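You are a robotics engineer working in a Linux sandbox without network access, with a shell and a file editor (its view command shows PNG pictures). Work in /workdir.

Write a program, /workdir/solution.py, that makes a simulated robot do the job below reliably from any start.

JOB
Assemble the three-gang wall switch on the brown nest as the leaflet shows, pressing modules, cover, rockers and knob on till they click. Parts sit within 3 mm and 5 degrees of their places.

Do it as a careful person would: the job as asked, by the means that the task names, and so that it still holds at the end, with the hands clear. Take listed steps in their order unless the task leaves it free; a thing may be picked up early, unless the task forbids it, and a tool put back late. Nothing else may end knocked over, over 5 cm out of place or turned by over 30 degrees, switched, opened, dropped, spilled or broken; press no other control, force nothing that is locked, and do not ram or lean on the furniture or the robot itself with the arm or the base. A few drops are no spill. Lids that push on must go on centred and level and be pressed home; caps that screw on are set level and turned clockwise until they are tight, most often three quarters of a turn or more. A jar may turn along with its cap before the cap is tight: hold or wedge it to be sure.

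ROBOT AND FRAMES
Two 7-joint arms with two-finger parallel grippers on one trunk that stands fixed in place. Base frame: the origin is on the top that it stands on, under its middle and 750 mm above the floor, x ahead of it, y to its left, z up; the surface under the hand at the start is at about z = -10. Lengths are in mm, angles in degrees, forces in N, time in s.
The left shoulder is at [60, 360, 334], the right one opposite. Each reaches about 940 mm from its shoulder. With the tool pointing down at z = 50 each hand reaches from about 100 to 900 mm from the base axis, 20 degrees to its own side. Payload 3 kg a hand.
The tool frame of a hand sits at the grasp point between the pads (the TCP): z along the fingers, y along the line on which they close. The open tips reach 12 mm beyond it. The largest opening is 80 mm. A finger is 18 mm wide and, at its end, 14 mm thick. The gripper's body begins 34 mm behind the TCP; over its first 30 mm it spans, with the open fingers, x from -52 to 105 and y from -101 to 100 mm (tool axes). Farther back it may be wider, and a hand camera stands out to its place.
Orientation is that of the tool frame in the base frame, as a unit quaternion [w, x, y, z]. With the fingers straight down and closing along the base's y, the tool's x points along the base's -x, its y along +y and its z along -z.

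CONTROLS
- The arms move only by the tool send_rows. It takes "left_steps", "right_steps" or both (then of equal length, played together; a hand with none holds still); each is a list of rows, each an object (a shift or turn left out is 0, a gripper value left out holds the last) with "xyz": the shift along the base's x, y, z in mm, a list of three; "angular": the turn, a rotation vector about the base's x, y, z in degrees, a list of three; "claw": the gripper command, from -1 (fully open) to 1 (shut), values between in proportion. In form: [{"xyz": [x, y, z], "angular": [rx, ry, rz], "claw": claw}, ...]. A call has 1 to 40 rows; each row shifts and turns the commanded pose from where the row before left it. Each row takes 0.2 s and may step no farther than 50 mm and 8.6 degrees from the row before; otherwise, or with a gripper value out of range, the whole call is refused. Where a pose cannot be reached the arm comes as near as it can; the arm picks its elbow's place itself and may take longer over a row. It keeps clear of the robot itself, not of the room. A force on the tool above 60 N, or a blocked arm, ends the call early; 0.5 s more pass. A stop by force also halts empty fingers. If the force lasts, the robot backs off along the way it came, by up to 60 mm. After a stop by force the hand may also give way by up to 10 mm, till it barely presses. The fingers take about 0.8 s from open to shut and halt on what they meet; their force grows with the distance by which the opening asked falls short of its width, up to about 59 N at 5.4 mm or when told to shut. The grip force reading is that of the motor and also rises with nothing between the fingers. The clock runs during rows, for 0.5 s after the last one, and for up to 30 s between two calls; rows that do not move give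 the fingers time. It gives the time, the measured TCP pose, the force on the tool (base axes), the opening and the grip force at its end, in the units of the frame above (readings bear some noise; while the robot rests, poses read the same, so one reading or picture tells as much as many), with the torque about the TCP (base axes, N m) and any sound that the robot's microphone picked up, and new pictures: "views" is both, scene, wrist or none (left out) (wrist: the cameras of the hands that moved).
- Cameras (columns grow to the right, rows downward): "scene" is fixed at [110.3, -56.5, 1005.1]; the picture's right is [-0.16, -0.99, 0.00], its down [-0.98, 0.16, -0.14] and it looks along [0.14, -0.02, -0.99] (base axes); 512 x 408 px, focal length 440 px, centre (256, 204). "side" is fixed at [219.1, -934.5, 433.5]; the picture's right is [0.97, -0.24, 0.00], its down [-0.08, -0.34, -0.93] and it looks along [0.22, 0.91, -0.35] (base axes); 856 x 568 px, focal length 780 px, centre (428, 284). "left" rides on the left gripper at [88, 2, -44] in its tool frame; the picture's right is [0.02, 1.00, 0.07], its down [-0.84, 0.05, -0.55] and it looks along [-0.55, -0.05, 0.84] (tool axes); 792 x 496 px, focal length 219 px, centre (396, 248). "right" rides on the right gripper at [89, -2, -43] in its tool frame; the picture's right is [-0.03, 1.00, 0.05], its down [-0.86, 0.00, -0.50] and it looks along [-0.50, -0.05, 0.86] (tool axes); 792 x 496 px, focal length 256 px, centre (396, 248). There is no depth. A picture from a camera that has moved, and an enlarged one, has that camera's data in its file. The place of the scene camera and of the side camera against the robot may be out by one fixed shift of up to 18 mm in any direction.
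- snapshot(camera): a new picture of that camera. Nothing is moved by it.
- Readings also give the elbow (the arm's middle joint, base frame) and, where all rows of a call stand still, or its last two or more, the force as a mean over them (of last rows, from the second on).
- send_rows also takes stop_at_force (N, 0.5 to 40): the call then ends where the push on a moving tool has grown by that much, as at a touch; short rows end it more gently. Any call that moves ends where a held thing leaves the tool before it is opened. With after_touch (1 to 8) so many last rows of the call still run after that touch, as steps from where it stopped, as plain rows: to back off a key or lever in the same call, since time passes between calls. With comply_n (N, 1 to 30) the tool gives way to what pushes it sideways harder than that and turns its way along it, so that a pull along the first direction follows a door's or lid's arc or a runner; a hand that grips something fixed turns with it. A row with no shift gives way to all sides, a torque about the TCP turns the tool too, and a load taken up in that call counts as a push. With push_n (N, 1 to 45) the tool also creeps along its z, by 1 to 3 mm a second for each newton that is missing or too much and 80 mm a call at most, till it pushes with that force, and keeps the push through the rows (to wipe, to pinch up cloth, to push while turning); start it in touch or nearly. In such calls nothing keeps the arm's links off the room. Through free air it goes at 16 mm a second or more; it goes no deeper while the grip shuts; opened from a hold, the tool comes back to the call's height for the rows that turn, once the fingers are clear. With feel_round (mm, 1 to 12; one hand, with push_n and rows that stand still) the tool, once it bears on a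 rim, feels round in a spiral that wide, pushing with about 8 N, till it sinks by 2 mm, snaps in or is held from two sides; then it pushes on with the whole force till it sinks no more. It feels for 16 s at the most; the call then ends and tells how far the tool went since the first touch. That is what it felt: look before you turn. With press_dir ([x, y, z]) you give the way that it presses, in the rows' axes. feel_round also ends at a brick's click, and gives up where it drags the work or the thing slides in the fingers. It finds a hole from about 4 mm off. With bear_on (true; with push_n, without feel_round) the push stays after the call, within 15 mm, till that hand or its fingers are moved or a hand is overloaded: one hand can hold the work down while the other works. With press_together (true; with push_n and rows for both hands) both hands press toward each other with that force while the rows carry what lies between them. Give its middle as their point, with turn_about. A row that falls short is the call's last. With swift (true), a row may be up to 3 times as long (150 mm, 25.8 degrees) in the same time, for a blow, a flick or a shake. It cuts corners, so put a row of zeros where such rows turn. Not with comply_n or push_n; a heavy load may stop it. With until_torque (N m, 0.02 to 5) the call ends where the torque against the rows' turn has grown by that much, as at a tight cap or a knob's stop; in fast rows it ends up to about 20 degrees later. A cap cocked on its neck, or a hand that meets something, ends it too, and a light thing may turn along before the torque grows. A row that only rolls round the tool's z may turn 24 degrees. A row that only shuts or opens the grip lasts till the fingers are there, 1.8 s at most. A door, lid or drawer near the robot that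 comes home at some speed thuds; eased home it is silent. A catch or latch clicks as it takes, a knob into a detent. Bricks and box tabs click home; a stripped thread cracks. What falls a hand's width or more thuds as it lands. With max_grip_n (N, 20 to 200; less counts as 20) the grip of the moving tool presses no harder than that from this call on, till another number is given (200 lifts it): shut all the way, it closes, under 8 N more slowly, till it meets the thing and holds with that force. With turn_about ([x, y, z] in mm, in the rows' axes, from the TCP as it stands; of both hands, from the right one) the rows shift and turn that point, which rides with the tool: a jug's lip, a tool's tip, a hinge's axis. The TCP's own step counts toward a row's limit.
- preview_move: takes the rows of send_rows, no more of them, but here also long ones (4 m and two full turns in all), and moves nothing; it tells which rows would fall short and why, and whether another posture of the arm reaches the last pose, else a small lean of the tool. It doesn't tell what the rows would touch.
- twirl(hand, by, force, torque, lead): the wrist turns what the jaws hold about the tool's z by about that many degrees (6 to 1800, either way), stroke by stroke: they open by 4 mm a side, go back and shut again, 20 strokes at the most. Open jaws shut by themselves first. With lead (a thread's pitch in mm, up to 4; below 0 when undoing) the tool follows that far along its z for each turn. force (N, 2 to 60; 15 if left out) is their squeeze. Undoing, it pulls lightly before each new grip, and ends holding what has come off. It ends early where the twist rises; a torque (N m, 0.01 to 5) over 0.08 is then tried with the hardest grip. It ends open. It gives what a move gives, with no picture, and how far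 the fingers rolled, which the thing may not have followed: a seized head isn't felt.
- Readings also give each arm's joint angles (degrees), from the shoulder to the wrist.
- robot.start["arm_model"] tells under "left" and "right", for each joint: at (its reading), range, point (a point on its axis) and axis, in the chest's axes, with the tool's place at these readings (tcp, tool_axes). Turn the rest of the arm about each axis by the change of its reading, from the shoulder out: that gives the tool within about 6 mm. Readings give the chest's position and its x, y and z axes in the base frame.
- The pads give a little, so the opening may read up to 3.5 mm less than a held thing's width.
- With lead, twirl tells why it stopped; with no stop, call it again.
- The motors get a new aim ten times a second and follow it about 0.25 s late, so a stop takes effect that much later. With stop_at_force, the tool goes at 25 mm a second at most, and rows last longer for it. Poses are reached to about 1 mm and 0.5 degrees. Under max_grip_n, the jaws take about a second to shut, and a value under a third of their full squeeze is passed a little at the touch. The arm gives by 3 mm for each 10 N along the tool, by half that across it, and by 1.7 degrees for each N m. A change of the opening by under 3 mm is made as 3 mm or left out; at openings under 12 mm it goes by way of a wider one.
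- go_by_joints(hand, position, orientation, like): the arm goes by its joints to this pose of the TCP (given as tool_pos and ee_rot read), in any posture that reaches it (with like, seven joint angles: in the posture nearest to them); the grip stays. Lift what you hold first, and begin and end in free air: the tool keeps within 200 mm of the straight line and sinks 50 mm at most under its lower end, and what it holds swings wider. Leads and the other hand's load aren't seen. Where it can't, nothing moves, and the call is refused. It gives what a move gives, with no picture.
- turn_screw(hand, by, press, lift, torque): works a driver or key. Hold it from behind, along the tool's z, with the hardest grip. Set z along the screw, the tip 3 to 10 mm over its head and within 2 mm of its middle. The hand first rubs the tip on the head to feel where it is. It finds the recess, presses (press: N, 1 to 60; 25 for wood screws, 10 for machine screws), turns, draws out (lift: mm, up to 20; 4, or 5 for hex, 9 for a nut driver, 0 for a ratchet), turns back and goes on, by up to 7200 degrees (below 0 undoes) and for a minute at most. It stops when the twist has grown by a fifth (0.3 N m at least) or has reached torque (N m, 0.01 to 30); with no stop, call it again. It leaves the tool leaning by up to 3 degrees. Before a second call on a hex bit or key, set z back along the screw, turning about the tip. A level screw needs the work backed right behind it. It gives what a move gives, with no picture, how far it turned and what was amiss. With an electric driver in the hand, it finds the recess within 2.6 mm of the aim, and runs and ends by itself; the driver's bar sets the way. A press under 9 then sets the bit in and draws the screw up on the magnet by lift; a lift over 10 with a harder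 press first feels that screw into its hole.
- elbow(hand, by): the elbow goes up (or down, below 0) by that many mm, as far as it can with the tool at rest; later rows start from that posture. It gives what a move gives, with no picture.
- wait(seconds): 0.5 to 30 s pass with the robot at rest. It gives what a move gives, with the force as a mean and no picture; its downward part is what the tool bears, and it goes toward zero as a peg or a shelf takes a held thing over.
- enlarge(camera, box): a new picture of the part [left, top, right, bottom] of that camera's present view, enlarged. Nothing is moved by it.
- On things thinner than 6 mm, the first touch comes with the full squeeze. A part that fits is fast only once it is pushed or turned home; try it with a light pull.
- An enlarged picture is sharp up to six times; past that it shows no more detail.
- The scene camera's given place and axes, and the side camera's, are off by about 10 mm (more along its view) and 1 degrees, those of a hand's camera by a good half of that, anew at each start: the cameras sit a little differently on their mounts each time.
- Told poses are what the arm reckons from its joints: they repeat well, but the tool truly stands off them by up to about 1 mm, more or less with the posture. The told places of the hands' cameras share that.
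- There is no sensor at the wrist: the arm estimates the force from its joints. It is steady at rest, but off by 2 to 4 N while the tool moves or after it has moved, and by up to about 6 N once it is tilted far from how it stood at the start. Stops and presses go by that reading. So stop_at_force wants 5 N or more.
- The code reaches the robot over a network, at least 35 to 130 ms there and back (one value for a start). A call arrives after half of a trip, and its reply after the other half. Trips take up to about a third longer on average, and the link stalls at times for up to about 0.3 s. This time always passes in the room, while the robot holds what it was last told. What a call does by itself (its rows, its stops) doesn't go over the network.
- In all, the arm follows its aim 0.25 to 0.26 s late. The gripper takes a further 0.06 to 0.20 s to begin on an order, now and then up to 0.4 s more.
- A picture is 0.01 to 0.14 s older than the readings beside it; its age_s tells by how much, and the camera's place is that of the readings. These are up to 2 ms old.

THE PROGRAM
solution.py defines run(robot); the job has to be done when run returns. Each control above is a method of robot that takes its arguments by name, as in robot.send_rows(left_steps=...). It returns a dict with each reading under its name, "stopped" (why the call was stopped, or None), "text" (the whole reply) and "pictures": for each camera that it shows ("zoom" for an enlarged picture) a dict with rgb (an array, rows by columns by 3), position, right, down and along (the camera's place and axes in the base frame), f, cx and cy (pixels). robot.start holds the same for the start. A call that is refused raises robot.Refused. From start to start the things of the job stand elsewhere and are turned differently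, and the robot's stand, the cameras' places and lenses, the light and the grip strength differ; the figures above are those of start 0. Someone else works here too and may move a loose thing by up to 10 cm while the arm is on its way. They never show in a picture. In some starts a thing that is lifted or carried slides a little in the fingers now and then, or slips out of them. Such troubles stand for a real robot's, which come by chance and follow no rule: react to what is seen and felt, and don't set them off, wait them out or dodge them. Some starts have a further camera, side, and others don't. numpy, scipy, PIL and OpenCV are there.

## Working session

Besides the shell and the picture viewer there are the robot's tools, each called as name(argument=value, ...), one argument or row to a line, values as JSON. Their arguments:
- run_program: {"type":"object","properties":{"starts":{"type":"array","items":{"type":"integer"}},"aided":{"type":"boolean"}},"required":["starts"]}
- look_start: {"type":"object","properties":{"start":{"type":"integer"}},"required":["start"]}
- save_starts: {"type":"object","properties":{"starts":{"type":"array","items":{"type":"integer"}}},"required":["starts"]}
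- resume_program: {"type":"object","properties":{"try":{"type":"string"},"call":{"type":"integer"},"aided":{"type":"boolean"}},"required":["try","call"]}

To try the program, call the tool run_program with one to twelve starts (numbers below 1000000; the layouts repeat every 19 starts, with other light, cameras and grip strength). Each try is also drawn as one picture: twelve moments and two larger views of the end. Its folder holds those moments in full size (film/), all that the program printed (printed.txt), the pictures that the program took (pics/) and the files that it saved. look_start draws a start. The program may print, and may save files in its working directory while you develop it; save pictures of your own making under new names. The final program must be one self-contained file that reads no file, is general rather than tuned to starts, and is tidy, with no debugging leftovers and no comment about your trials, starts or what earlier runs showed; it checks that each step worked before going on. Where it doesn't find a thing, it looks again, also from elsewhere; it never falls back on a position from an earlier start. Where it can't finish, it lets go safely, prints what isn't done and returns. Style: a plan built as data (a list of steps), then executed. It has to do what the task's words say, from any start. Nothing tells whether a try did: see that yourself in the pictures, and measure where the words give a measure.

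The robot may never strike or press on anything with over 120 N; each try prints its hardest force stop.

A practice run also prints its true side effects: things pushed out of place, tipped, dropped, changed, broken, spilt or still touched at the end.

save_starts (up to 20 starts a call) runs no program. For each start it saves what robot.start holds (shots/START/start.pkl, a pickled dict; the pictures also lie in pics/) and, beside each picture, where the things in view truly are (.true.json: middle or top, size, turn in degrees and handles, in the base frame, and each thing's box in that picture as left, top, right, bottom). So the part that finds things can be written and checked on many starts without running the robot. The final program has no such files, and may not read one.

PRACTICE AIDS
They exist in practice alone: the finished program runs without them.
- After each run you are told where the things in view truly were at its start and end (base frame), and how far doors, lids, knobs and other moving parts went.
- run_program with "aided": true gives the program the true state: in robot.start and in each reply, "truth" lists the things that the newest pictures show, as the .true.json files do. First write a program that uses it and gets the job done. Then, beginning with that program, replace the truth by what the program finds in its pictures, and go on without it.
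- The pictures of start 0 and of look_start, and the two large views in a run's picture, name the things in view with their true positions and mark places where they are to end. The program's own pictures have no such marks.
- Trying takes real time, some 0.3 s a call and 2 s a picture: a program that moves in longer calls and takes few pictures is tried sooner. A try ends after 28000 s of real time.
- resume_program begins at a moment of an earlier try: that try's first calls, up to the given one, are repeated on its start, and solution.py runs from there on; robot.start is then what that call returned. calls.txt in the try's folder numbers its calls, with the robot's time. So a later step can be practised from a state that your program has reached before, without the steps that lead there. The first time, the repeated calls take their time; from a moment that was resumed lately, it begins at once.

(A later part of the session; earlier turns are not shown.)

View /workdir/v/l.png

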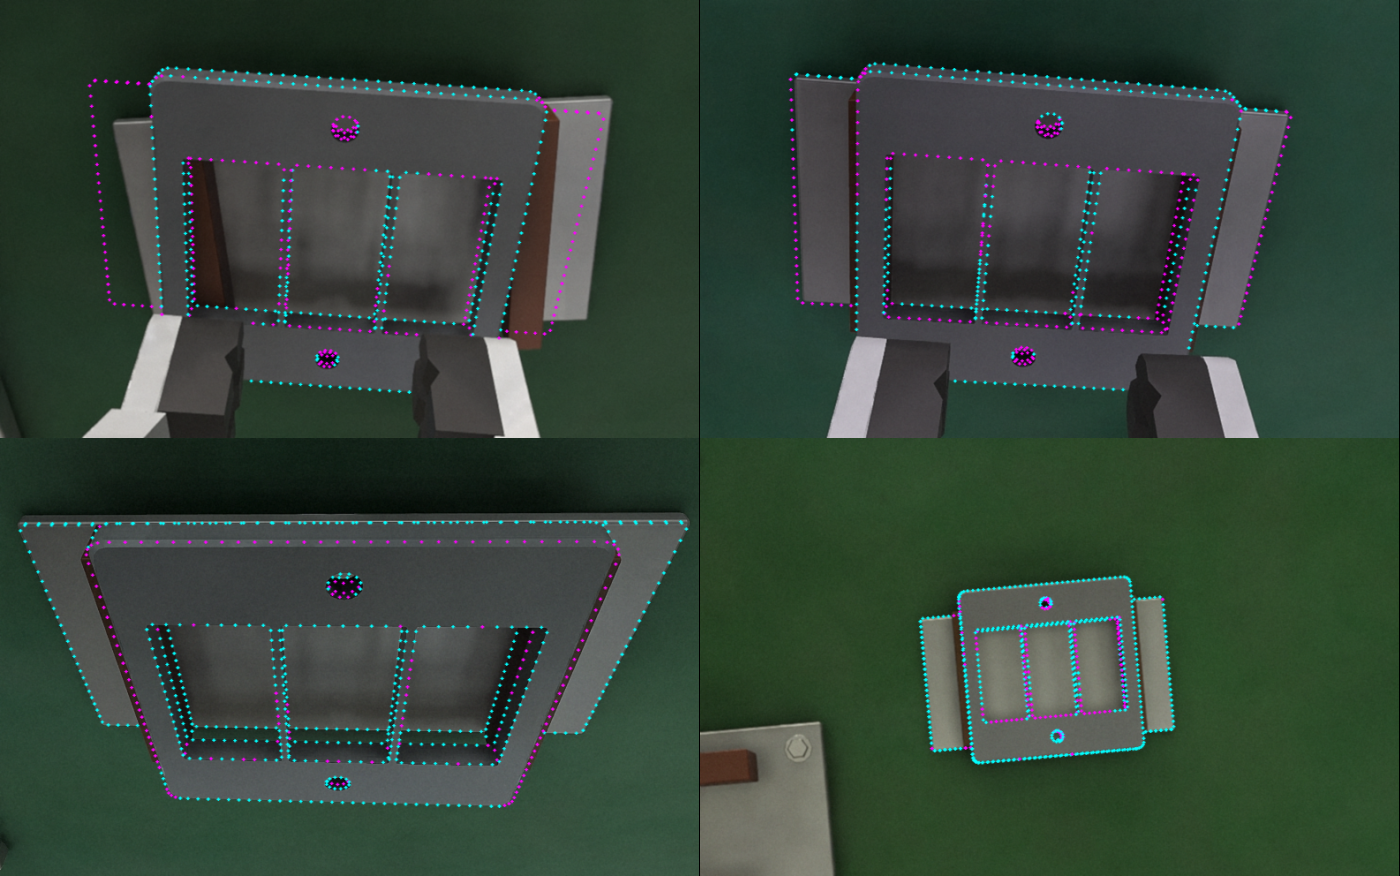

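```bash
cd /workdir && wc -l src/*.py && cat src/b_shapes.py
```

```text
  207 src/a_geom.py
  193 src/b_shapes.py
  194 src/c_fit.py
   92 src/d_colour.py
   64 src/e_chain.py
  191 src/f_hand.py
   88 src/g_bench.py
  286 src/h_plan.py
  236 src/i_scout.py
  311 src/j_job.py
 1862 total
# ----------------------------------------------------------------------------------------------
# What the things look like, at their nominal size
# Seen from the nest's label, x points to the right, y away and z up.
# ----------------------------------------------------------------------------------------------

BAR_TOP, GRID_TOP, SLOT_PITCH, STAND_TOP, WINDOW = 33.4, 38.2, 22.9, 12.0, 48.85
LEAFLET_FACE = shift(z=5) @ turn(x=60)


def finger_shape():
    """The finger on the tool's +y side, at an opening of zero."""
    def layer(half_width, inner, outer):
        corner = [(half_width - 4.12 * (1 - np.cos(a)), 11.94 - 4.12 * (1 - np.sin(a)))
                  for a in np.linspace(0, np.pi / 2, 5)]
        return [[side * x, y, z] for x, z in corner + [(half_width, -5.53)]
                for side in (-1, 1) for y in (inner, outer)]
    shank = [[side * x, y, z] for side in (-1, 1) for x, y, z in
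             ((9.03, 7.99, -6), (9.03, 15.6, -6), (10.37, 18.24, -24), (10.37, 26.11, -24))]
    vee = ((-2.28, -0.03), (2.28, -0.03), (0, 1.51))
    grooves = [Convex([[u, y, z] for u, y in vee for z in (-5.53, 11.94)]),
               Convex([[x, y, 3.3 + u] for u, y in vee for x in (-8.71, 8.71)])]
    return Shape([Convex(layer(8.71, -0.03, 9.46), "black"), Convex(layer(8.77, 9.46, 14.36), "white"),
                  Convex(shank, "white")], grooves, 1.0)


def nest_shape():
    solids = [Convex(block(139.2, 99.6, 1, 7) + block(137.2, 97.6, 0, 8), "steel"),
              Convex(block(44.4, 1, 13.9, 26.2, at=(0, -37.25)), "white")]
    solids += [Convex(block(74.9, 13.55, 8, BAR_TOP, at=(0, y)), "brown") for y in (-30.87, 30.87)]
    return Shape(solids, spacing=2.5)


def stand_shape(with_grid=False):
    solids = [Convex(block(8, 60, 3, STAND_TOP, at=(x, 0)), "brown") for x in (-37, 37)]
    solids.append(Convex(block(111, 60, 0, 3), "steel"))
    grid = grid_shape().moved(shift(z=STAND_TOP))
    return Shape(solids + grid.solids, grid.holes, 2.5) if with_grid else Shape(solids, spacing=2.5)


def leaflet_shape():
    return Shape([Convex(block(420, 300, -3, 0, at=(0, 150)), "white")], spacing=10).moved(LEAFLET_FACE)


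def grid_shape():
    slots = [Convex(block(21.55, 43.55, 0, 4.8, at=(k * SLOT_PITCH, 0))) for k in (-1, 0, 1)]
    bores = [Convex(rod(5.9, 0, 4.8, (0, y), 12)) for y in (-30.87, 30.87)]
    return Shape([Convex(block(79.7, 79.7, 0, 4.8, 3.1), "grey")], slots + bores, 2.5)


def module_solids(colour):
    return [Convex(outline(17.6, 38.45, -18.2) + block(21.2, 42.8, -13.2, 0), colour),
            Convex(block(22.25, 47.65, 0, 1.7), colour)]


def switch_shape(colour, mark):
    head = Convex(block(18.9, 39.95, 1.7, 7.35) + outline(17, 37.8, 8.75), colour)
    marks = [Convex(block(8, 8, 8.2, 8.8, at=(0, y)), mark) for y in (-10, 10)]
    return Shape(module_solids(colour) + [head] + marks)


def dimmer_shape():
    return Shape(module_solids("blue") + [Convex(block(22.2, 47.6, 1.7, 9.25), "white"),
                                          Convex(rod(6, 9.25, 17.5) + circle(3.6, 19.65), "steel")])


def rocker_shape(colour):
    halves = [Convex([[x, side * y, z] for x in (-11.25, 11.25)
                      for y, z in ((-4, 0.3), (-4, 6.8), (0, 0), (23.9, 0), (23.9, 8.85))], colour)
              for side in (-1, 1)]
    return Shape(halves + [Convex(block(9.7, 2.5, 6.8, 7.35), "amber")], [Convex(block(19.5, 40.6, 0, 5))])


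def knob_shape():
    rings = [(21.1, 0)] + [(18.1 + 3 * np.cos(a), 12.5 + 1.5 * np.sin(a)) for a in np.linspace(0, np.pi / 2, 5)]
    body = Convex([point for diameter, z in rings for point in circle(diameter, z, steps=24)], "white")
    return Shape([body, Convex(rod(15.1, 13, 14.05, steps=24), "tan")], [Convex(rod(6.4, 0, 9))])


def cover_shape():
    body = Convex(block(86, 86, 0, 9.35, 4.3) + outline(82.7, 82.7, 11, 4), "tan")
    return Shape([body], [Convex(block(69.15, WINDOW, 3.9, 11)), Convex(block(80.6, 80.6, 0, 3.9, 3))], 2.5)


def box(*spans):
    return Convex(lattice(*spans).reshape(-1, 3))


def skin(spans, spacing=16):
    """Points all over the faces of a box."""
    points = lattice(*(np.linspace(low, high, int((high - low) / spacing) + 2) for low, high in spans))
    outer = np.ones(points.shape[:3], bool)
    outer[1:-1, 1:-1, 1:-1] = False
    return points[outer]


FINGER = finger_shape()
KNUCKLE = Shape([box((-11, 11), (2, 27), (-37, -24))])
PALM_BOXES = (((-20, 20), (-101, 101), (-45, -34)), ((-30, 30), (-102, 102), (-100, -45)),
              ((-52, -26), (-13, 13), (-92, -48)))
PALM = Shape([box(*spans) for spans in PALM_BOXES])
CAMERA_BOXES = (((72, 104), (-20, 20), (-58, -43)), ((72, 116), (-20, 20), (-87, -56)),
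                ((35, 66), (-7, 7), (-110, -79)))
HAND_POINTS = np.vstack([*map(skin, PALM_BOXES + CAMERA_BOXES), *(circle(96, z) for z in range(-260, -99, 32))])
EASEL = Shape([Convex(outline(424, 196, 0, at=(0, 96)) + outline(424, 8, 5, at=(0, 3))
                      + outline(424, 10, 266, at=(0, 154)))])
ARM_BASE = Shape([box((-160, 84), (-85, 85), (-25, 0)), Convex(rod(130, 0, 400)),
                  Convex(circle(146, 0) + outline(60, 185, 0, at=(-125, 0)) + circle(130, 140)
                         + outline(60, 120, 100, at=(-125, 0)))])
POST = Shape([Convex(rod(104, -25, 12)), Convex(rod(56, 0, 500))])


@dataclass(frozen=True)
class Pinch:
    """Two faces by which a part can be held. The fingertips should reach `bite` below its point."""
    point: tuple
    axis: tuple
    width: float
    bite: float
    cost: float = 0.0


@dataclass(frozen=True)
class Push:
    """A way to press on a seated part: the fingers' yaw from the part's y, opening and sideways offset."""
    yaw: float
    opening: float
    offset: float = 0.0


@dataclass(eq=False)
class Thing:
    name: str
    shape: Shape
    badge: tuple = ()       # the colours by which it is spotted
    rests: tuple = ((0, 0),)    # the turns about its x and y with which it can lie
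    pinches: tuple = ()
    pushes: tuple = ()
    drop: float = 0.0       # how far over its seat it may be let go
    folds: int = 2          # its symmetry about z
    pose: np.ndarray = None     # None while it is not known where it lies
    last_place: np.ndarray = None
    seated: bool = False

    @property
    def middle(self):
        return apply(self.pose, self.shape.middle)

    def alike(self, pose):
        return [pose @ turn(z=360 * k / self.folds) for k in range(self.folds)]

    def nearest_alike(self, pose, other):
        """Of the poses that look the same as the given one, the nearest to another."""
        spin = heading(inv(pose)[:3, :3] @ other[:3, 0])
        return pose @ turn(z=spin if self.folds > 2 else round(spin / 180) * 180)


def make_things():
    x, y, z = np.eye(3)
    faces = ((0, 0), (0, 87), (0, 180), (87, 0))

    def module(name, shape, badge, top, width, rests, pushes):
        pinches = (Pinch((0, 0, 4), y, 47.7, 11), Pinch((0, 0, 6), x, width, 3.5, 1),
                   *(Pinch((0, side * 13, (top - 18.2) / 2), z, top + 18.2, 9, 2) for side in (-1, 1)))
        return Thing(name, shape, badge, rests, pinches, pushes, drop=11.5)

    def rocker(colour):
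        pinches = (Pinch((0, 0, 4.4), y, 47.8, 3.4), Pinch((0, 0, 4.4), x, 22.5, 3.4, 1))
        return Thing(f"{colour} rocker", rocker_shape(colour), (colour,), faces, pinches,
                     (Push(0, 14), Push(90, 0)), drop=6)

    on_switch = (Push(0, 10), Push(90, 0), Push(90, 0, 4.5))
    grid_pinches = (Pinch((0, 0, 2.4), x, 24.25, 8),
                    *(Pinch((0, side * 30.8, 2.4), y, 18.1, 8, 3) for side in (-1, 1)))
    cover_pinches = (*(Pinch((0, side * 33.7, 8), y, 18.6, 2) for side in (-1, 1)),
                     *(Pinch((side * 38.8, 0, 8), x, 8.4, 2, 0.5) for side in (-1, 1)))
    knob_pinches = tuple(Pinch((0, 0, 7), turn(z=yaw)[:3, 1], 21.05, 5.5) for yaw in range(0, 180, 30))
    things = (
        Thing("nest", nest_shape(), ("steel", "brown"), folds=1),
        Thing("cover frame", cover_shape(), ("tan",), faces[::2], cover_pinches,
              (Push(0, 54), Push(90, 72)), drop=11),
        Thing("grid frame", grid_shape(), ("grey", "steel"), faces[:1], grid_pinches, (Push(0, 52, 14),), drop=0.5),
        module("dimmer module", dimmer_shape(), ("blue", "white"), 9.25, 22.2, faces + ((0, 135),),
               (Push(0, 15), Push(90, 11))),
        module("heater module", switch_shape("orange", "amber"), ("orange",), 8.75, 18.9, faces, on_switch),
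        module("light module", switch_shape("black", "amber"), ("black", "grey"), 8.75, 18.9, faces, on_switch),
        rocker("red"),
        Thing("knob", knob_shape(), ("tan", "white"), faces[:3], knob_pinches,
              (Push(0, 0), Push(90, 0)), drop=3, folds=12),
        rocker("white"),
    )
    return {thing.name: thing for thing in things}
```

```bash
cd /workdir && cat src/i_scout.py src/g_bench.py
```

```text
# ----------------------------------------------------------------------------------------------
# Looking for things, and reading the leaflet
# ----------------------------------------------------------------------------------------------

POSSIBLE, SURE, CERTAIN = 0.24, 0.38, 0.5   # grades of how well edges and colours match
NEAR, FAR = 240, 450    # the camera's distance for a close look and for a search
LOOSE = (6, 6, 8, 13, 13, 13, 0)    # how far a fit may go for a thing that need not lie flat
LOOK_YAWS = (0, -50, 50, -100, 100)
OVERVIEWS = [pointing((380, y, 380), 0, 28) for y in (-460, -200, 60)]
STATIONS = [(340, -200), (340, 60), (340, -460), (340, 320), (200, -660), (520, -300), (520, 150),
            (150, -100), (150, 150), (450, -660), (300, 600)]

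# Where the leaflet draws the three slots, left to right: the modules' tops and fronts in its
# third panel, and the finished switch from above.
MODULE_TOPS = np.array([(39.3, 218), (51.5, 214.5), (63.3, 210)])
MODULE_FRONTS = np.array([(34, 204.7), (45.7, 200.7), (57.3, 197.3)])
FROM_ABOVE = np.array([(136.7, 63.7), (151.3, 63.7), (166.3, 63.7)])
MODULE_LOOKS = {"light module": ((MODULE_TOPS, "black"), (MODULE_FRONTS, "black")),
                "dimmer module": ((MODULE_TOPS, "white"), (MODULE_FRONTS, "blue")),
                "heater module": ((MODULE_TOPS, "orange"), (MODULE_FRONTS, "orange"))}
CAP_LOOKS = {"white rocker": ((FROM_ABOVE + (0, 3.5), "white"), (FROM_ABOVE - (0, 3.5), "white")),
             "red rocker": ((FROM_ABOVE + (0, 8), "red"), (FROM_ABOVE - (0, 8), "red")),
             "knob": ((FROM_ABOVE + (0, 2.5), "amber"), (FROM_ABOVE - (0, 2.5), "tan"))}


def on_leaflet(places):
    return apply(LEAFLET_FACE, np.insert(np.reshape(places, (-1, 2)).astype(float), 2, 0, 1))


def spot_leaflet(views, table):
    """The rough pose of the big white board that leans back, facing the robot."""
    inner = on_leaflet(lattice(np.linspace(-195, 195, 9), np.linspace(12, 260, 6)))
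    outer = np.vstack([on_leaflet(lattice([-226, 226], np.linspace(12, 240, 6))),
                       on_leaflet(lattice(np.linspace(-195, 195, 9), [-20]))])
    points = np.vstack([inner, outer])
    weights = np.concatenate([np.full(len(inner), 1 / len(inner)), np.full(len(outer), -1 / len(outer))])
    pixels = lattice(*(np.arange(0.0, length, 4) for length in views[0].size))
    maps = [cv2.blur((likeness(view, pixels)["white"] - 0.5) * unexplained(view, pixels), (3, 3)) for view in views]
    tries = lattice(np.arange(250, 800, 25), np.arange(-600, 601, 25), np.arange(-140, -39, 10), [1.0]).reshape(-1, 4)
    random = np.random.default_rng(0)
    for scatter in (1, 0.5, 0.25, 0):
        flat = (points[:, 0] + 1j * points[:, 1]) * tries[:, 3:] * np.exp(1j * np.radians(tries[:, 2:3]))
        world = np.stack([flat.real + tries[:, :1], flat.imag + tries[:, 1:2], table + points[:, 2] * tries[:, 3:]], -1)
        score = sum(ndimage.map_coordinates(white, np.moveaxis(view.project(world) / 4, -1, 0), order=0) @ weights
                    for white, view in zip(maps, views))
        tries = np.repeat(tries[np.argsort(-score)[:20]], 60, 0) + scatter * random.normal(0, [12, 12, 4, 0.04], (1200, 4))
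    x, y, yaw, _ = tries.mean(0)
    return shift(x, y, table) @ turn(z=yaw)


def read_order(view, pose, looks):
    """Which of the named parts the leaflet shows in which slot, left to right; None if that is not clear."""
    slides = lattice(np.arange(-4, 5), np.arange(-4, 5)).reshape(-1, 1, 2)
    patch = lattice(np.linspace(-3, 3, 5), np.linspace(-1.5, 1.5, 5)).reshape(-1, 2)

    def match(place, colour):
        pixels = view.project(apply(pose, on_leaflet(place + slides + patch)))
        return likeness(view, pixels)[colour].reshape(len(slides), -1).mean(1)

    fits = {(name, slot): sum(match(places[slot], colour) for places, colour in marks)
            for name, marks in looks.items() for slot in range(3)}
    (best, order), (second, _), *_ = sorted(((sum(fits[name, slot] for slot, name in enumerate(order)).max(), order)
                                             for order in itertools.permutations(looks)), reverse=True)
    return order if best > 2 and best > second + 0.3 else None


def best_of(fits):
    return max(fits, key=lambda fit: fit[0], default=(0, None))


def better(plain, other):
    """Of two fits, the plainer one unless the other matches clearly better."""
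    return other if other[0] > max(1.15 * plain[0], SURE + 0.06) else plain


class Scout:
    """Keeps what is known of the bench in step with what the hands' cameras show."""

    def __init__(self, arms):
        self.arms, self.bench = arms, arms.bench
        self.overviews, self.searches = [], 0

    def view(self, but=None, points=None, margin=0.0):
        view = self.arms.active.look(points, margin)
        view.screens += self.bench.fixtures() + self.bench.small_things(but)
        return view

    def look_from(self, place, distance, yaws=LOOK_YAWS, tilts=(30, 45)):
        """Takes a camera to that distance from a place, looking down on it."""
        mount = self.arms.active.mount
        poses = [pointing(place, yaw, tilt) @ shift(*-apply(mount, [0, 0, distance])) for yaw in yaws for tilt in tilts]
        self.arms.go_to_any(poses, np.linspace(0, 2, len(poses)))

    def survey(self):
        """Finds the leaflet and the bare mat from high over everything."""
        hand, bench, views = self.arms.active, self.bench, []
        for pose in OVERVIEWS:
            hand.move(pose, within=5)
            views.append(hand.look())
            bench.note_bare_mat(views[-1])
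        self.overviews = views
        self.fit_leaflet(views, spot_leaflet(views, bench.table))

    def fit_leaflet(self, views, pose):
        leaflet = self.bench.leaflet
        pose = shift(z=self.bench.table - pose[2, 3]) @ rigid(pose)
        leaflet.pose, _ = max((fit_pose(views, leaflet.shape, pose @ grow(size), (18, 18, 0, 0, 0, 4, 4), 28)
                               for size in (0.93, 1.0, 1.07)), key=lambda fit: fit[1])
        self.bench.map_ground()

    def read_leaflet(self):
        """The modules and the parts that go on them, each from left to right."""
        leaflet = self.bench.leaflet
        for across, tilt in ((0, -10), (70, -5), (-50, -15), (110, 0)):
            place = apply(leaflet.pose, [across, 0, 0]) + [0, 0, 350]
            self.arms.go_to_any([pointing(place, heading(leaflet.pose[:3, 1]) + yaw, tilt) for yaw in (0, -20, 20)],
                                np.array([0, 2, 2]))
            hand = self.arms.active
            self.fit_leaflet([*self.overviews, hand.look(apply(leaflet.pose, leaflet.shape.points), 25)], leaflet.pose)
            modules, caps = (read_order(hand.look(apply(leaflet.pose, on_leaflet(places)), 25), leaflet.pose, looks)
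                             for places, looks in ((MODULE_TOPS, MODULE_LOOKS), (FROM_ABOVE, CAP_LOOKS)))
            if modules and caps and modules.index("dimmer module") == caps.index("knob"):
                return modules, caps
        raise Trouble("the leaflet could not be read")

    def judge(self, view, thing, poses, spread, reach):
        """The best fit from any of these poses, with how well its edges and colours match."""
        fits = [fit_pose([view], thing.shape, pose, spread, reach) for pose in poses]
        if spread == LOOSE:
            fits += [fit_pose([view], thing.shape, pose, spread, reach / 2) for pose, _ in fits]
        return best_of((quality * agreement(view, thing.shape, pose), pose) for pose, quality in fits)

    def likely(self, view, thing, poses, slack, count):
        """A few unlike ones of these poses, slid to where they match the view's colours best."""
        matches = sorted(match_colours(view, thing.shape, poses, slack, 0.2), key=lambda match: -match[0])
        chosen = []
        for score, pose in matches:
            if len(chosen) < count and score > max(0.38, 0.8 * matches[0][0]) and all(
                    norm(turn_between(rigid(pose), rigid(other))) > 20 or abs(pose[2, 3] - other[2, 3]) > 5
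                    for other in chosen):
                chosen.append(pose)
        return chosen

    def recognise(self, thing, place):
        """The likeliest pose of a thing that shows in front of a place, with how well it matches."""
        bench, shape = self.bench, thing.shape
        slack = 0.5 * shape.radius + 4
        view = self.view(thing, place[None], 1.2 * shape.radius + slack)
        ray = np.array([view.on_level(view.project(place), bench.table + rise) for rise in range(70, 7, -2)])
        perch = ray[np.argmax(bench.relief(thing).headroom(ray[:, None], 2) < 9)]
        places = [ray[-1]] + [perch] * int(perch[2] > ray[-1, 2] + 3)
        poses = [shape.resting(turn(z=yaw) @ turn(x=x, y=y) @ grow(bench.size), place, place[2] - 8)
                 for place in places for x, y in thing.rests
                 for yaw in range(0, 360 // thing.folds if (x + y) % 180 == 0 else 360, 12)]
        spread = (4, 4, 0, 0, 0, 10, 7) if thing is bench.nest else (4, 4, 1, 0, 0, 10, 0)
        best = self.judge(view, thing, self.likely(view, thing, poses, slack, 8), spread, 4 + shape.radius / 10)
        if best[0] < CERTAIN and thing.last_place is not None:
            attitudes = [turn(*vector) for vector in Rotation.random(1200, 0).as_rotvec(degrees=True)]
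            poses = [shift(*perch) @ each @ grow(bench.size) @ shift(*-shape.middle) for each in attitudes]
            best = better(best, self.judge(view, thing, self.likely(view, thing, poses, slack, 14), LOOSE, 7))
        return best

    def search_here(self, things, centre, reach, enough):
        """Looks for the things within reach of a place that the camera has in view.

        Returns those that it may have seen but that do not match well enough, each with its place.
        """
        bench, view, doubts = self.bench, self.view(), []
        bench.note_bare_mat(view)
        places = lattice(*(np.arange(-reach, reach, 2.0) + mid for mid in centre[:2]), [bench.table + 12])[:, :, 0]
        pixels = view.project(places)
        seen = likeness(view, pixels)
        for thing in things:
            clear = cv2.erode(unexplained(view, pixels).astype(np.float32), disc(1))
            cells, fits = [], []
            for colour in thing.badge:
                found = patches(seen[colour] * clear, (1 - seen["mat"]) * clear, thing.shape.radius / 2)
                cells += [cell for cell in found[:3] if all(norm(np.subtract(cell, other)) > 4 for other in cells)]
            while cells and best_of(fits)[0] < CERTAIN:
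                fits.append(self.recognise(thing, places[cells.pop(0)]))
            score, pose = best_of(fits)
            if score > enough:
                thing.pose = pose
                thing.last_place = thing.middle
                view.screens.append((thing.shape, pose))
            elif score > POSSIBLE:
                doubts.append((thing, apply(pose, thing.shape.middle)))
        return doubts

    def find(self, *wanted):
        """Looks for those things whose poses are not known, first near where they were, then all over the bench."""
        self.searches += 1
        yaws = np.roll(LOOK_YAWS, self.searches)
        lookouts = [([thing], thing.last_place, distance, yaws + spin)
                    for thing in wanted if thing.last_place is not None
                    for distance, spin in ((NEAR, 0), (NEAR + 90, 180), (NEAR - 40, 90))]
        lookouts += [(wanted, station, FAR, LOOK_YAWS) for station in STATIONS]
        while lookouts:
            sought, place, distance, yaws = lookouts.pop(0)
            if any(thing.pose is None for thing in sought):
                with suppress(Trouble):
                    self.look_from([*place[:2], self.bench.table], distance, yaws)
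                    doubts = self.search_here([thing for thing in wanted if thing.pose is None],
                                              place, 0.7 * distance, CERTAIN if distance == FAR else SURE)
                    lookouts[:0] = [([thing], spot, NEAR, LOOK_YAWS) for thing, spot in doubts if distance == FAR]

    def check(self, thing):
        """Measures a thing anew from close by; forgets its pose if it is not there."""
        view = self.view(thing, apply(thing.pose, thing.shape.points), 12)
        score, pose = better(self.judge(view, thing, [thing.pose], (7, 7, 1, 0.7, 0.7, 7, 0), 9),
                             self.judge(view, thing, [thing.pose], LOOSE, 9))
        thing.last_place = thing.middle
        thing.pose = pose if score > SURE else None
        return thing.pose is not None

    def view_of_work(self, part, pose):
        """A close view of the nest's top and of a part that is supposed to be at this pose."""
        top = apply(self.bench.nest.pose, outline(80, 80, GRID_TOP))
        view = self.view(part, np.vstack([top, apply(pose, part.shape.points)]), 6)
        view.screens.append((part.shape, pose))
        return view

    def follow_work(self, view):
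        """Moves the nest and the parts fitted so far to where this view shows them."""
        nest = self.bench.nest
        built = [thing for thing in self.bench.things.values() if thing.seated] or [nest]
        sights = [(view, thing.shape, lambda by, place=inv(nest.pose) @ thing.pose: nudge(nest.pose, by) @ place)
                  for thing in built]
        change, quality = align(sights, (3, 3, 2, 0, 0, 2, 0), 4)
        if quality < 0.35:
            raise Trouble("the work on the nest does not look as it should")
        correction = nudge(nest.pose, change) @ inv(nest.pose)
        for thing in {nest, *built}:
            thing.pose = correction @ thing.pose


# ----------------------------------------------------------------------------------------------
# What is known of the bench
# ----------------------------------------------------------------------------------------------

CELL, COARSE = 2, 4
MAP_CORNER = np.array([-240, -1040])
MAP_PLACES = MAP_CORNER + CELL * lattice(np.arange(600) + 0.5, np.arange(1040) + 0.5)
COARSE_PLACES = MAP_PLACES[COARSE // 2::COARSE, COARSE // 2::COARSE]


def map_cells(points):
    cells = ((points[..., :2] - MAP_CORNER) / CELL).astype(int)
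    return tuple(cells[..., axis].clip(0, MAP_PLACES.shape[axis] - 1) for axis in (0, 1))


def raise_map(heights, shape, pose):
    window = tuple(slice(cells.min(), cells.max() + 1) for cells in map_cells(apply(pose, shape.points)))
    tops = shape.heights(pose, MAP_PLACES[window].reshape(-1, 2))
    heights[window] = np.maximum(heights[window], tops.reshape(heights[window].shape))


class Relief:
    """How high things reach over each spot of the bench."""

    def __init__(self, heights):
        self.maps = {0: heights}

    def headroom(self, points, margin):
        """How far the lowest of each set of points stays over all that stands within a margin of it."""
        if margin not in self.maps:
            self.maps[margin] = cv2.dilate(self.maps[0], disc(margin / CELL))
        return (points[..., 2] - self.maps[margin][map_cells(points)]).min(-1)


class Bench:
    def __init__(self, hands):
        self.things = make_things()
        self.nest = self.things["nest"]
        self.stand = Thing("stand", stand_shape(with_grid=True), ("grey", "steel"))
        self.leaflet = Thing("leaflet", leaflet_shape())
        self.table, self.size = -10.0, 0.98
        self.robot_parts = [(POST, np.eye(4))] + [(ARM_BASE, shift(*hand.shoulder[:2])) for hand in hands]
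        self.bare = np.zeros(COARSE_PLACES.shape[:2], bool)
        self.ground = np.full(MAP_PLACES.shape[:2], 280, np.float32)

    def fixtures(self):
        return self.robot_parts + ([] if self.leaflet.pose is None else [(EASEL, self.leaflet.pose)])

    def small_things(self, but=None):
        return [(thing.shape, thing.pose) for thing in (*self.things.values(), self.stand)
                if thing.pose is not None and thing is not but]

    def note_bare_mat(self, view):
        pixels = view.project(np.insert(COARSE_PLACES, 2, self.table, -1))
        bare = (likeness(view, pixels)["mat"] > 0.6) & unexplained(view, pixels)
        self.bare |= ndimage.binary_opening(bare, np.ones((3, 3)))

    def map_ground(self):
        """Maps what stays put. Whatever hides the mat and is not known counts as a stack of boxes."""
        ground = np.full(MAP_PLACES.shape[:2], self.table, np.float32)
        for shape, pose in self.fixtures():
            raise_map(ground, shape, pose)
        self.ground = ground
        known = self.relief().maps[0][::COARSE, ::COARSE] > self.table + 1
        clutter = ndimage.binary_opening(~self.bare & ~ndimage.binary_dilation(known, disc(3)), disc(2))
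        clutter = ndimage.binary_dilation(clutter, disc(2)) & ~self.bare & ~known
        ground[clutter.repeat(COARSE, 0).repeat(COARSE, 1)] = self.table + 135

    def relief(self, but=None):
        heights = self.ground.copy()
        for shape, pose in self.small_things(but):
            raise_map(heights, shape, pose)
        return Relief(heights)

    def free_spots(self, part, count):
        """Some places on the bare mat, between the part and the nest, where it can be set down."""
        rise = self.relief(part).maps[0][::COARSE, ::COARSE] - self.table
        room, wide_room = (ndimage.distance_transform_edt(rise < limit) * CELL * COARSE for limit in (1, 60))
        cost = (0.2 * norm(COARSE_PLACES - part.last_place[:2]) + 0.3 * norm(COARSE_PLACES - self.nest.middle[:2])
                + 0.2 * norm(COARSE_PLACES - [360, 0]) + 2 * np.maximum(160 - wide_room, 0))
        cost[room < part.shape.radius + 32] = np.inf
        spots = []
        while len(spots) < count and np.isfinite(cost.min()):
            spots.append(COARSE_PLACES[np.unravel_index(cost.argmin(), cost.shape)])
            cost[norm(COARSE_PLACES - spots[-1]) < 130] = np.inf
        return spots
```

```bash
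cd /workdir && cat src/j_job.py
```

```text
# ----------------------------------------------------------------------------------------------
# The job
# ----------------------------------------------------------------------------------------------

COVER_SEAT, ROCKER_SEAT, KNOB_SEAT = GRID_TOP - 3.9, GRID_TOP + 5, GRID_TOP + 10.75
ROUNDS, PRESSES = 24, 3
LIGHT_PUSH, FULL_PUSH = 18, 49


@dataclass(frozen=True)
class Step:
    part: str
    slot: int       # -1 is left, 1 is right
    height: float   # of the part's seat over the nest's foot
    entry: float    # how far over its seat the part begins to engage
    slant: float = 5.0      # how far it may lean and still go home under a push
    hooks: bool = False     # whether it goes on with one edge first
    clicks: bool = True


def make_plan(modules, caps):
    """The leaflet's steps, given the modules and the parts on them from left to right."""
    return [Step("grid frame", 0, BAR_TOP, 5, clicks=False),
            *(Step(modules[slot + 1], slot, GRID_TOP, 18.2, slant=16) for slot in (0, 1, -1)),
            Step("cover frame", 0, COVER_SEAT, 10, hooks=True),
            *(Step(name, caps.index(name) - 1, ROCKER_SEAT, 5) for name in ("red rocker", "white rocker")),
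            Step("knob", caps.index("knob") - 1, KNOB_SEAT, 9, slant=10)]


@dataclass
class Load:
    hold: np.ndarray    # the tool's pose in the held part's frame
    width: float
    origin: np.ndarray  # where the part lay


class Job:
    def __init__(self, robot):
        self.link = Link(robot)
        self.arms = Arms(self.link)
        self.bench, self.scout, self.planner = self.arms.bench, Scout(self.arms), Planner(self.arms)
        self.load = None

    def get_ready(self):
        """Calibrates the cameras high over the bench, maps it and feels for the table's height."""
        for hand in self.arms.hands:
            hand.move(shift(-30, 0, 390 - hand.pose[2, 3]) @ hand.pose, within=5)
        for hand in self.arms.hands:
            for yaw in (0, 30, -30):
                hand.move(pointing(hand.shoulder + [340, 0, 46], yaw, 55), within=5)
                if hand.calibrate():
                    break
            else:
                raise Trouble(f"the {hand.side} camera does not show its fingers")
        self.arms.left.move(self.arms.left.parking, within=5)
        self.scout.survey()
        self.feel_table()

    def feel_table(self):
        bench = self.bench
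        room = ndimage.distance_transform_edt(bench.bare) * CELL * COARSE
        cost = norm(COARSE_PLACES - [350, -100]) + 10 * np.maximum(60 - room, 0)
        spots = COARSE_PLACES.reshape(-1, 2)[np.argsort(cost, None)[:600:20]]
        self.arms.go_to_any([pointing((*spot, bench.table + TIP + 50)) for spot in spots], np.linspace(0, 2, len(spots)))
        hand = self.arms.active
        hand.move(shift(z=-32) @ hand.pose)
        if not hand.feel_toward([shift(z=-40) @ hand.pose], 2, 6):
            raise Trouble("the table was not felt")
        bench.table = hand.pose[2, 3] - TIP - 0.4
        hand.rise(50)

    def find_things(self):
        """Finds the nest, which faces the same way as the leaflet, then the size of things and all parts."""
        bench, scout, nest = self.bench, self.scout, self.bench.nest
        scout.find(nest)
        if nest.pose is None:
            raise Trouble("the nest was not found")
        nest.pose = max(nest.pose, nest.pose @ turn(z=180), key=lambda pose: pose[:3, 1] @ bench.leaflet.pose[:3, 1])
        bench.map_ground()
        scout.look_from(nest.middle, 230, tilts=(20, 35))
        view = scout.view(nest, apply(nest.pose, nest.shape.points), 10)
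        _, nest.pose = scout.judge(view, nest, [nest.pose], (6, 6, 0, 0, 0, 3, 3), 8)
        bench.size = size_of(nest.pose)
        grid, stand = bench.things["grid frame"], bench.stand
        scout.find(stand, *(thing for thing in bench.things.values() if thing is not grid))
        if stand.pose is not None:
            grid.pose, stand.shape = stand.pose @ shift(z=STAND_TOP), stand_shape()
        bench.map_ground()

    def seat(self, step):
        return rigid(self.bench.nest.pose @ shift(step.slot * SLOT_PITCH, 0, step.height))

    def lies_within(self, step, beside, over, turned):
        """Whether the part lies no farther than that beside its seat and over it, and is turned no more."""
        part, seat = self.bench.things[step.part], self.seat(step)
        offset = apply(inv(seat), part.pose[:3, 3])
        return (norm(offset[:2]) < beside and abs(offset[2]) < over
                and norm(turn_between(part.nearest_alike(seat, part.pose), rigid(part.pose))) < turned)

    def carry_out(self, step):
        """Brings the part to its seat and presses it home, going by what is seen and heard after each action."""
        part, presses = self.bench.things[step.part], 0
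        self.link.clicks = 0
        for _ in range(ROUNDS):
            self.scout.find(part)
            if part.pose is None:
                raise Trouble(f"the {part.name} was not found")
            silent = step.clicks and not self.link.clicks
            if self.lies_within(step, 2, 2.5, 4) and (not silent or presses == PRESSES):
                part.pose, part.seated = self.seat(step) @ grow(self.bench.size), True
                if silent:
                    print(f"The {part.name} sits in its place, but no click was heard.")
                return
            try:
                if presses < PRESSES and self.lies_within(step, 5, step.entry + 1, step.slant):
                    presses += 1
                    self.press(part, step)
                else:
                    presses = 0
                    self.bring(part, step)
            except Trouble as trouble:
                print(f"{part.name}: {trouble}; trying again")
                self.let_go(part)
        raise Trouble(f"the {part.name} could not be fitted")

    def bring(self, part, step):
        move = self.reach_for(part, self.seat(step))
        self.pick(part, move)
        self.carry(part, move.goal)
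        if move.to_seat:
            self.insert(part, step)
            self.release(part)
            self.inspect(part, step)
        else:
            self.measure_hold(part, self.scout.view(part, apply(self.held_pose(), part.shape.points), 10))
            self.lower(move.goal)
            self.release(part)
            part.pose = self.planner.settled(part, part.pose)

    def reach_for(self, part, seat):
        """Brings a hand over the part, sees that it still lies there and returns the move to make."""
        for _ in range(4):
            move, way = self.planner.next_move(part, seat)
            move.hand.move(*way)
            move.hand.set_opening(move.grip.width + 2 * PLAY)
            before = part.pose
            if not self.scout.check(part):
                raise Trouble("it is not where it was")
            part.pose = part.nearest_alike(part.pose, before)
            if apart(rigid(before), rigid(part.pose)) < 4:
                return replace(move, take=rigid(part.pose) @ move.grip.hold)
        raise Trouble("it cannot be measured well")

    def pick(self, part, move):
        hand = move.hand
        over = shift(z=apply(part.pose, part.shape.points)[:, 2].max() + TIP + 6 - move.take[2, 3]) @ move.take
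        hand.move(over)
        hand.line_up(over, [(0, 0, 0)], 0.5)
        if hand.feel_toward([shift(z=move.take[2, 3] - hand.pose[2, 3]) @ hand.pose], 4, 7):
            if hand.pose[2, 3] > move.take[2, 3] + max(move.grip.bite - 0.5, 2):
                raise Trouble("the fingers met something")
        hand.set_opening(0)
        if not -3.5 < hand.opening - move.grip.width < 3.5:
            raise Trouble(f"the fingers closed to {hand.opening:.0f} mm instead of {move.grip.width:.0f}")
        miss = apply(inv(move.take), hand.pose[:3, 3]) * [1, 0, 1]
        self.load = Load(move.grip.hold @ shift(*miss), hand.opening, rigid(part.pose))
        part.pose = None

    def held_pose(self):
        return self.arms.active.pose @ inv(self.load.hold) @ grow(self.bench.size)

    def carry(self, part, goal):
        hand, tool, size = self.arms.active, goal @ self.load.hold, self.bench.size
        hover = shift(z=hover_height(part, goal, size, self.bench.relief())) @ tool
        way = self.arms.way_to(hand, hover, [tool], [load_points(part, self.load.hold, size)])
        if way is None:
            raise Trouble("there is no way to carry it")
        hand.move(*way)

    def measure_hold(self, part, view):
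        """Sees how the part sits in the fingers."""
        hand, hold = self.arms.active, self.load.hold
        tool, held = view.pose @ inv(hand.mount), inv(hold) @ grow(self.bench.size)
        change, quality = align([(view, part.shape, lambda by: tool @ nudge(np.eye(4), by) @ held)],
                                (7, 0.4, 7, 3, 12, 2, 0), 9)
        if quality < 0.35 or hand.opening < self.load.width - 3:
            raise Trouble("it does not show in the fingers")
        self.load.hold = inv(part.nearest_alike(rigid(nudge(np.eye(4), change) @ held), inv(hold)))

    def aim(self, part, step):
        """Lines the held part up over its seat, by views that show both.

        Returns the seat and how far over it the part must be let go for the fingers to stay clear.
        """
        hand = self.arms.active
        for look in range(5):
            view = self.scout.view_of_work(part, self.held_pose())
            self.measure_hold(part, view)
            self.scout.follow_work(view)
            seat = part.nearest_alike(self.seat(step), self.held_pose())
            gap = release_gaps((seat @ self.load.hold)[None], self.load.width, self.bench.relief())[0]
            over = shift(z=max(step.entry * self.bench.size, gap) + 2.5) @ seat @ self.load.hold
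            if look and apart(over, hand.pose) < 1.5:
                break
            hand.move(shift(z=max(hand.pose[2, 3] - over[2, 3], 0)) @ over, pace=10)
            if hand.feel_toward([over], 4, 8):
                hand.rise(6)
        hand.line_up(over, apply(inv(self.load.hold), 0.7 * part.shape.points * [1, 1, 0]), 0.25)
        return seat, gap

    def insert(self, part, step):
        """Sets the held part in as deep as the fingers allow; aims anew if it comes down beside its seat."""
        hand = self.arms.active
        for _ in range(4):
            seat, gap = self.aim(part, step)
            if step.hooks:
                self.hook_on(shift(z=step.entry * self.bench.size) @ seat)
            floor = (seat @ self.load.hold)[2, 3] + gap - step.hooks
            hand.push_down(LIGHT_PUSH, floor)
            if not self.link.clicks and hand.pose[2, 3] > floor + 2.5:
                self.measure_hold(part, self.scout.view_of_work(part, self.held_pose()))
            if self.link.clicks or norm((self.held_pose() - seat)[:2, 3]) < 2.5:
                return
            hand.rise(15)
        raise Trouble("it does not go in")

    def hook_on(self, level):
        """Dips the held frame's far edge behind the modules and draws it against them, so the near edge clears them."""
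        hold = self.load.hold
        far = -np.copysign(1, hold[1, 3])
        dipped = shift(y=-far * WINDOW / 2) @ turn(x=-far * 4) @ shift(y=far * WINDOW / 2)
        stages = (shift(0, 1.5 * far, 2.5), shift(y=1.5 * far) @ dipped, shift(y=-1.8 * far) @ dipped,
                  shift(0, -1.5 * far, -2))
        self.arms.active.feel_toward([level @ stage @ hold for stage in stages], 0.8, 14)

    def lower(self, goal):
        """Lowers the held part straight down till it touches or is level with its goal."""
        hand = self.arms.active
        hand.feel_toward([shift(z=(goal @ self.load.hold)[2, 3] - hand.pose[2, 3]) @ hand.pose], 2, 9)

    def release(self, part):
        hand = self.arms.active
        part.pose = self.held_pose()
        hand.set_opening(self.load.width + 2 * PLAY)
        part.last_place, self.load = part.middle, None
        hand.rise(30)

    def inspect(self, part, step):
        """Sees how the part lies on its seat; forgets its pose if it is not there."""
        seat = part.nearest_alike(self.seat(step) @ grow(self.bench.size), part.pose)
        view = self.scout.view_of_work(part, shift(z=3) @ seat)
        fits = [fit_pose([view], part.shape, pose, (3, 3, 6, 8, 8, 3, 0), 6)
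                for pose in (seat, shift(z=step.entry / 2) @ seat, part.pose)]
        pose, quality = max(fits, key=lambda fit: fit[1])
        part.pose = pose if quality > 0.4 else None
        self.scout.follow_work(view)

    def press(self, part, step):
        """Sets the fingertips on the part, draws it straight and presses harder and harder till it clicks."""
        bench, seat = self.bench, self.seat(step)
        others, alone = bench.relief(part), Relief(bench.ground.copy())
        raise_map(alone.maps[0], part.shape, seat @ grow(bench.size))
        options = []
        for (rank, push), yaw, side in itertools.product(enumerate(part.pushes), (0, 180), (-1, 1)):
            fingers = finger_points(push.opening * bench.size)
            tool = seat @ pointing((side * push.offset, 0, 0), push.yaw + yaw)
            tool = shift(z=-alone.headroom(apply(tool, fingers), 0)) @ tool
            if others.headroom(apply(tool, fingers), 0) > 0.3:
                options.append((tool, push.opening * bench.size, 2 * rank))
        tools, openings, ranks = zip(*options)
        index = self.arms.go_to_any(tools, np.array(ranks), step.entry + 16)
        hand, tool = self.arms.active, tools[index]
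        hand.set_opening(openings[index])
        tips = apply(tool, [0, 0, TIP])
        amiss = apply(rigid(part.nearest_alike(part.pose, seat)) @ inv(seat), tips) - tips
        over = shift(z=7) @ shift(*amiss) @ tool
        hand.feel_toward([over], 4, 6)
        hand.line_up(over, [(0, 0, 0)], 0.6)
        hand.push_down(FULL_PUSH if step.clicks else LIGHT_PUSH, tool[2, 3] - 4, -1.3 * amiss[:2])
        hand.rise(45)
        self.inspect(part, step)

    def let_go(self, part):
        """Puts back what the hand still holds, and takes the fingers clear."""
        hand = self.arms.active
        if self.load is not None:
            hand.rise(15)
            if hand.opening > 3:
                with suppress(Trouble):
                    self.carry(part, self.load.origin)
                self.lower(self.load.origin)
                self.release(part)
            else:
                part.last_place, self.load = hand.pose[:3, 3], None
        if hand.pose[2, 3] < self.bench.table + 110:
            hand.set_opening(hand.opening + PLAY)
            hand.rise(20)


def run(robot):
    job = Job(robot)
    try:
        job.get_ready()
        plan = make_plan(*job.scout.read_leaflet())
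        job.find_things()
        for step in plan:
            job.carry_out(step)
    except Trouble as trouble:
        left = [name for name, thing in job.bench.things.items() if thing.pinches and not thing.seated]
        print(f"Stopped because {trouble}. Not fitted: {', '.join(left)}.")
    job.arms.park()
```

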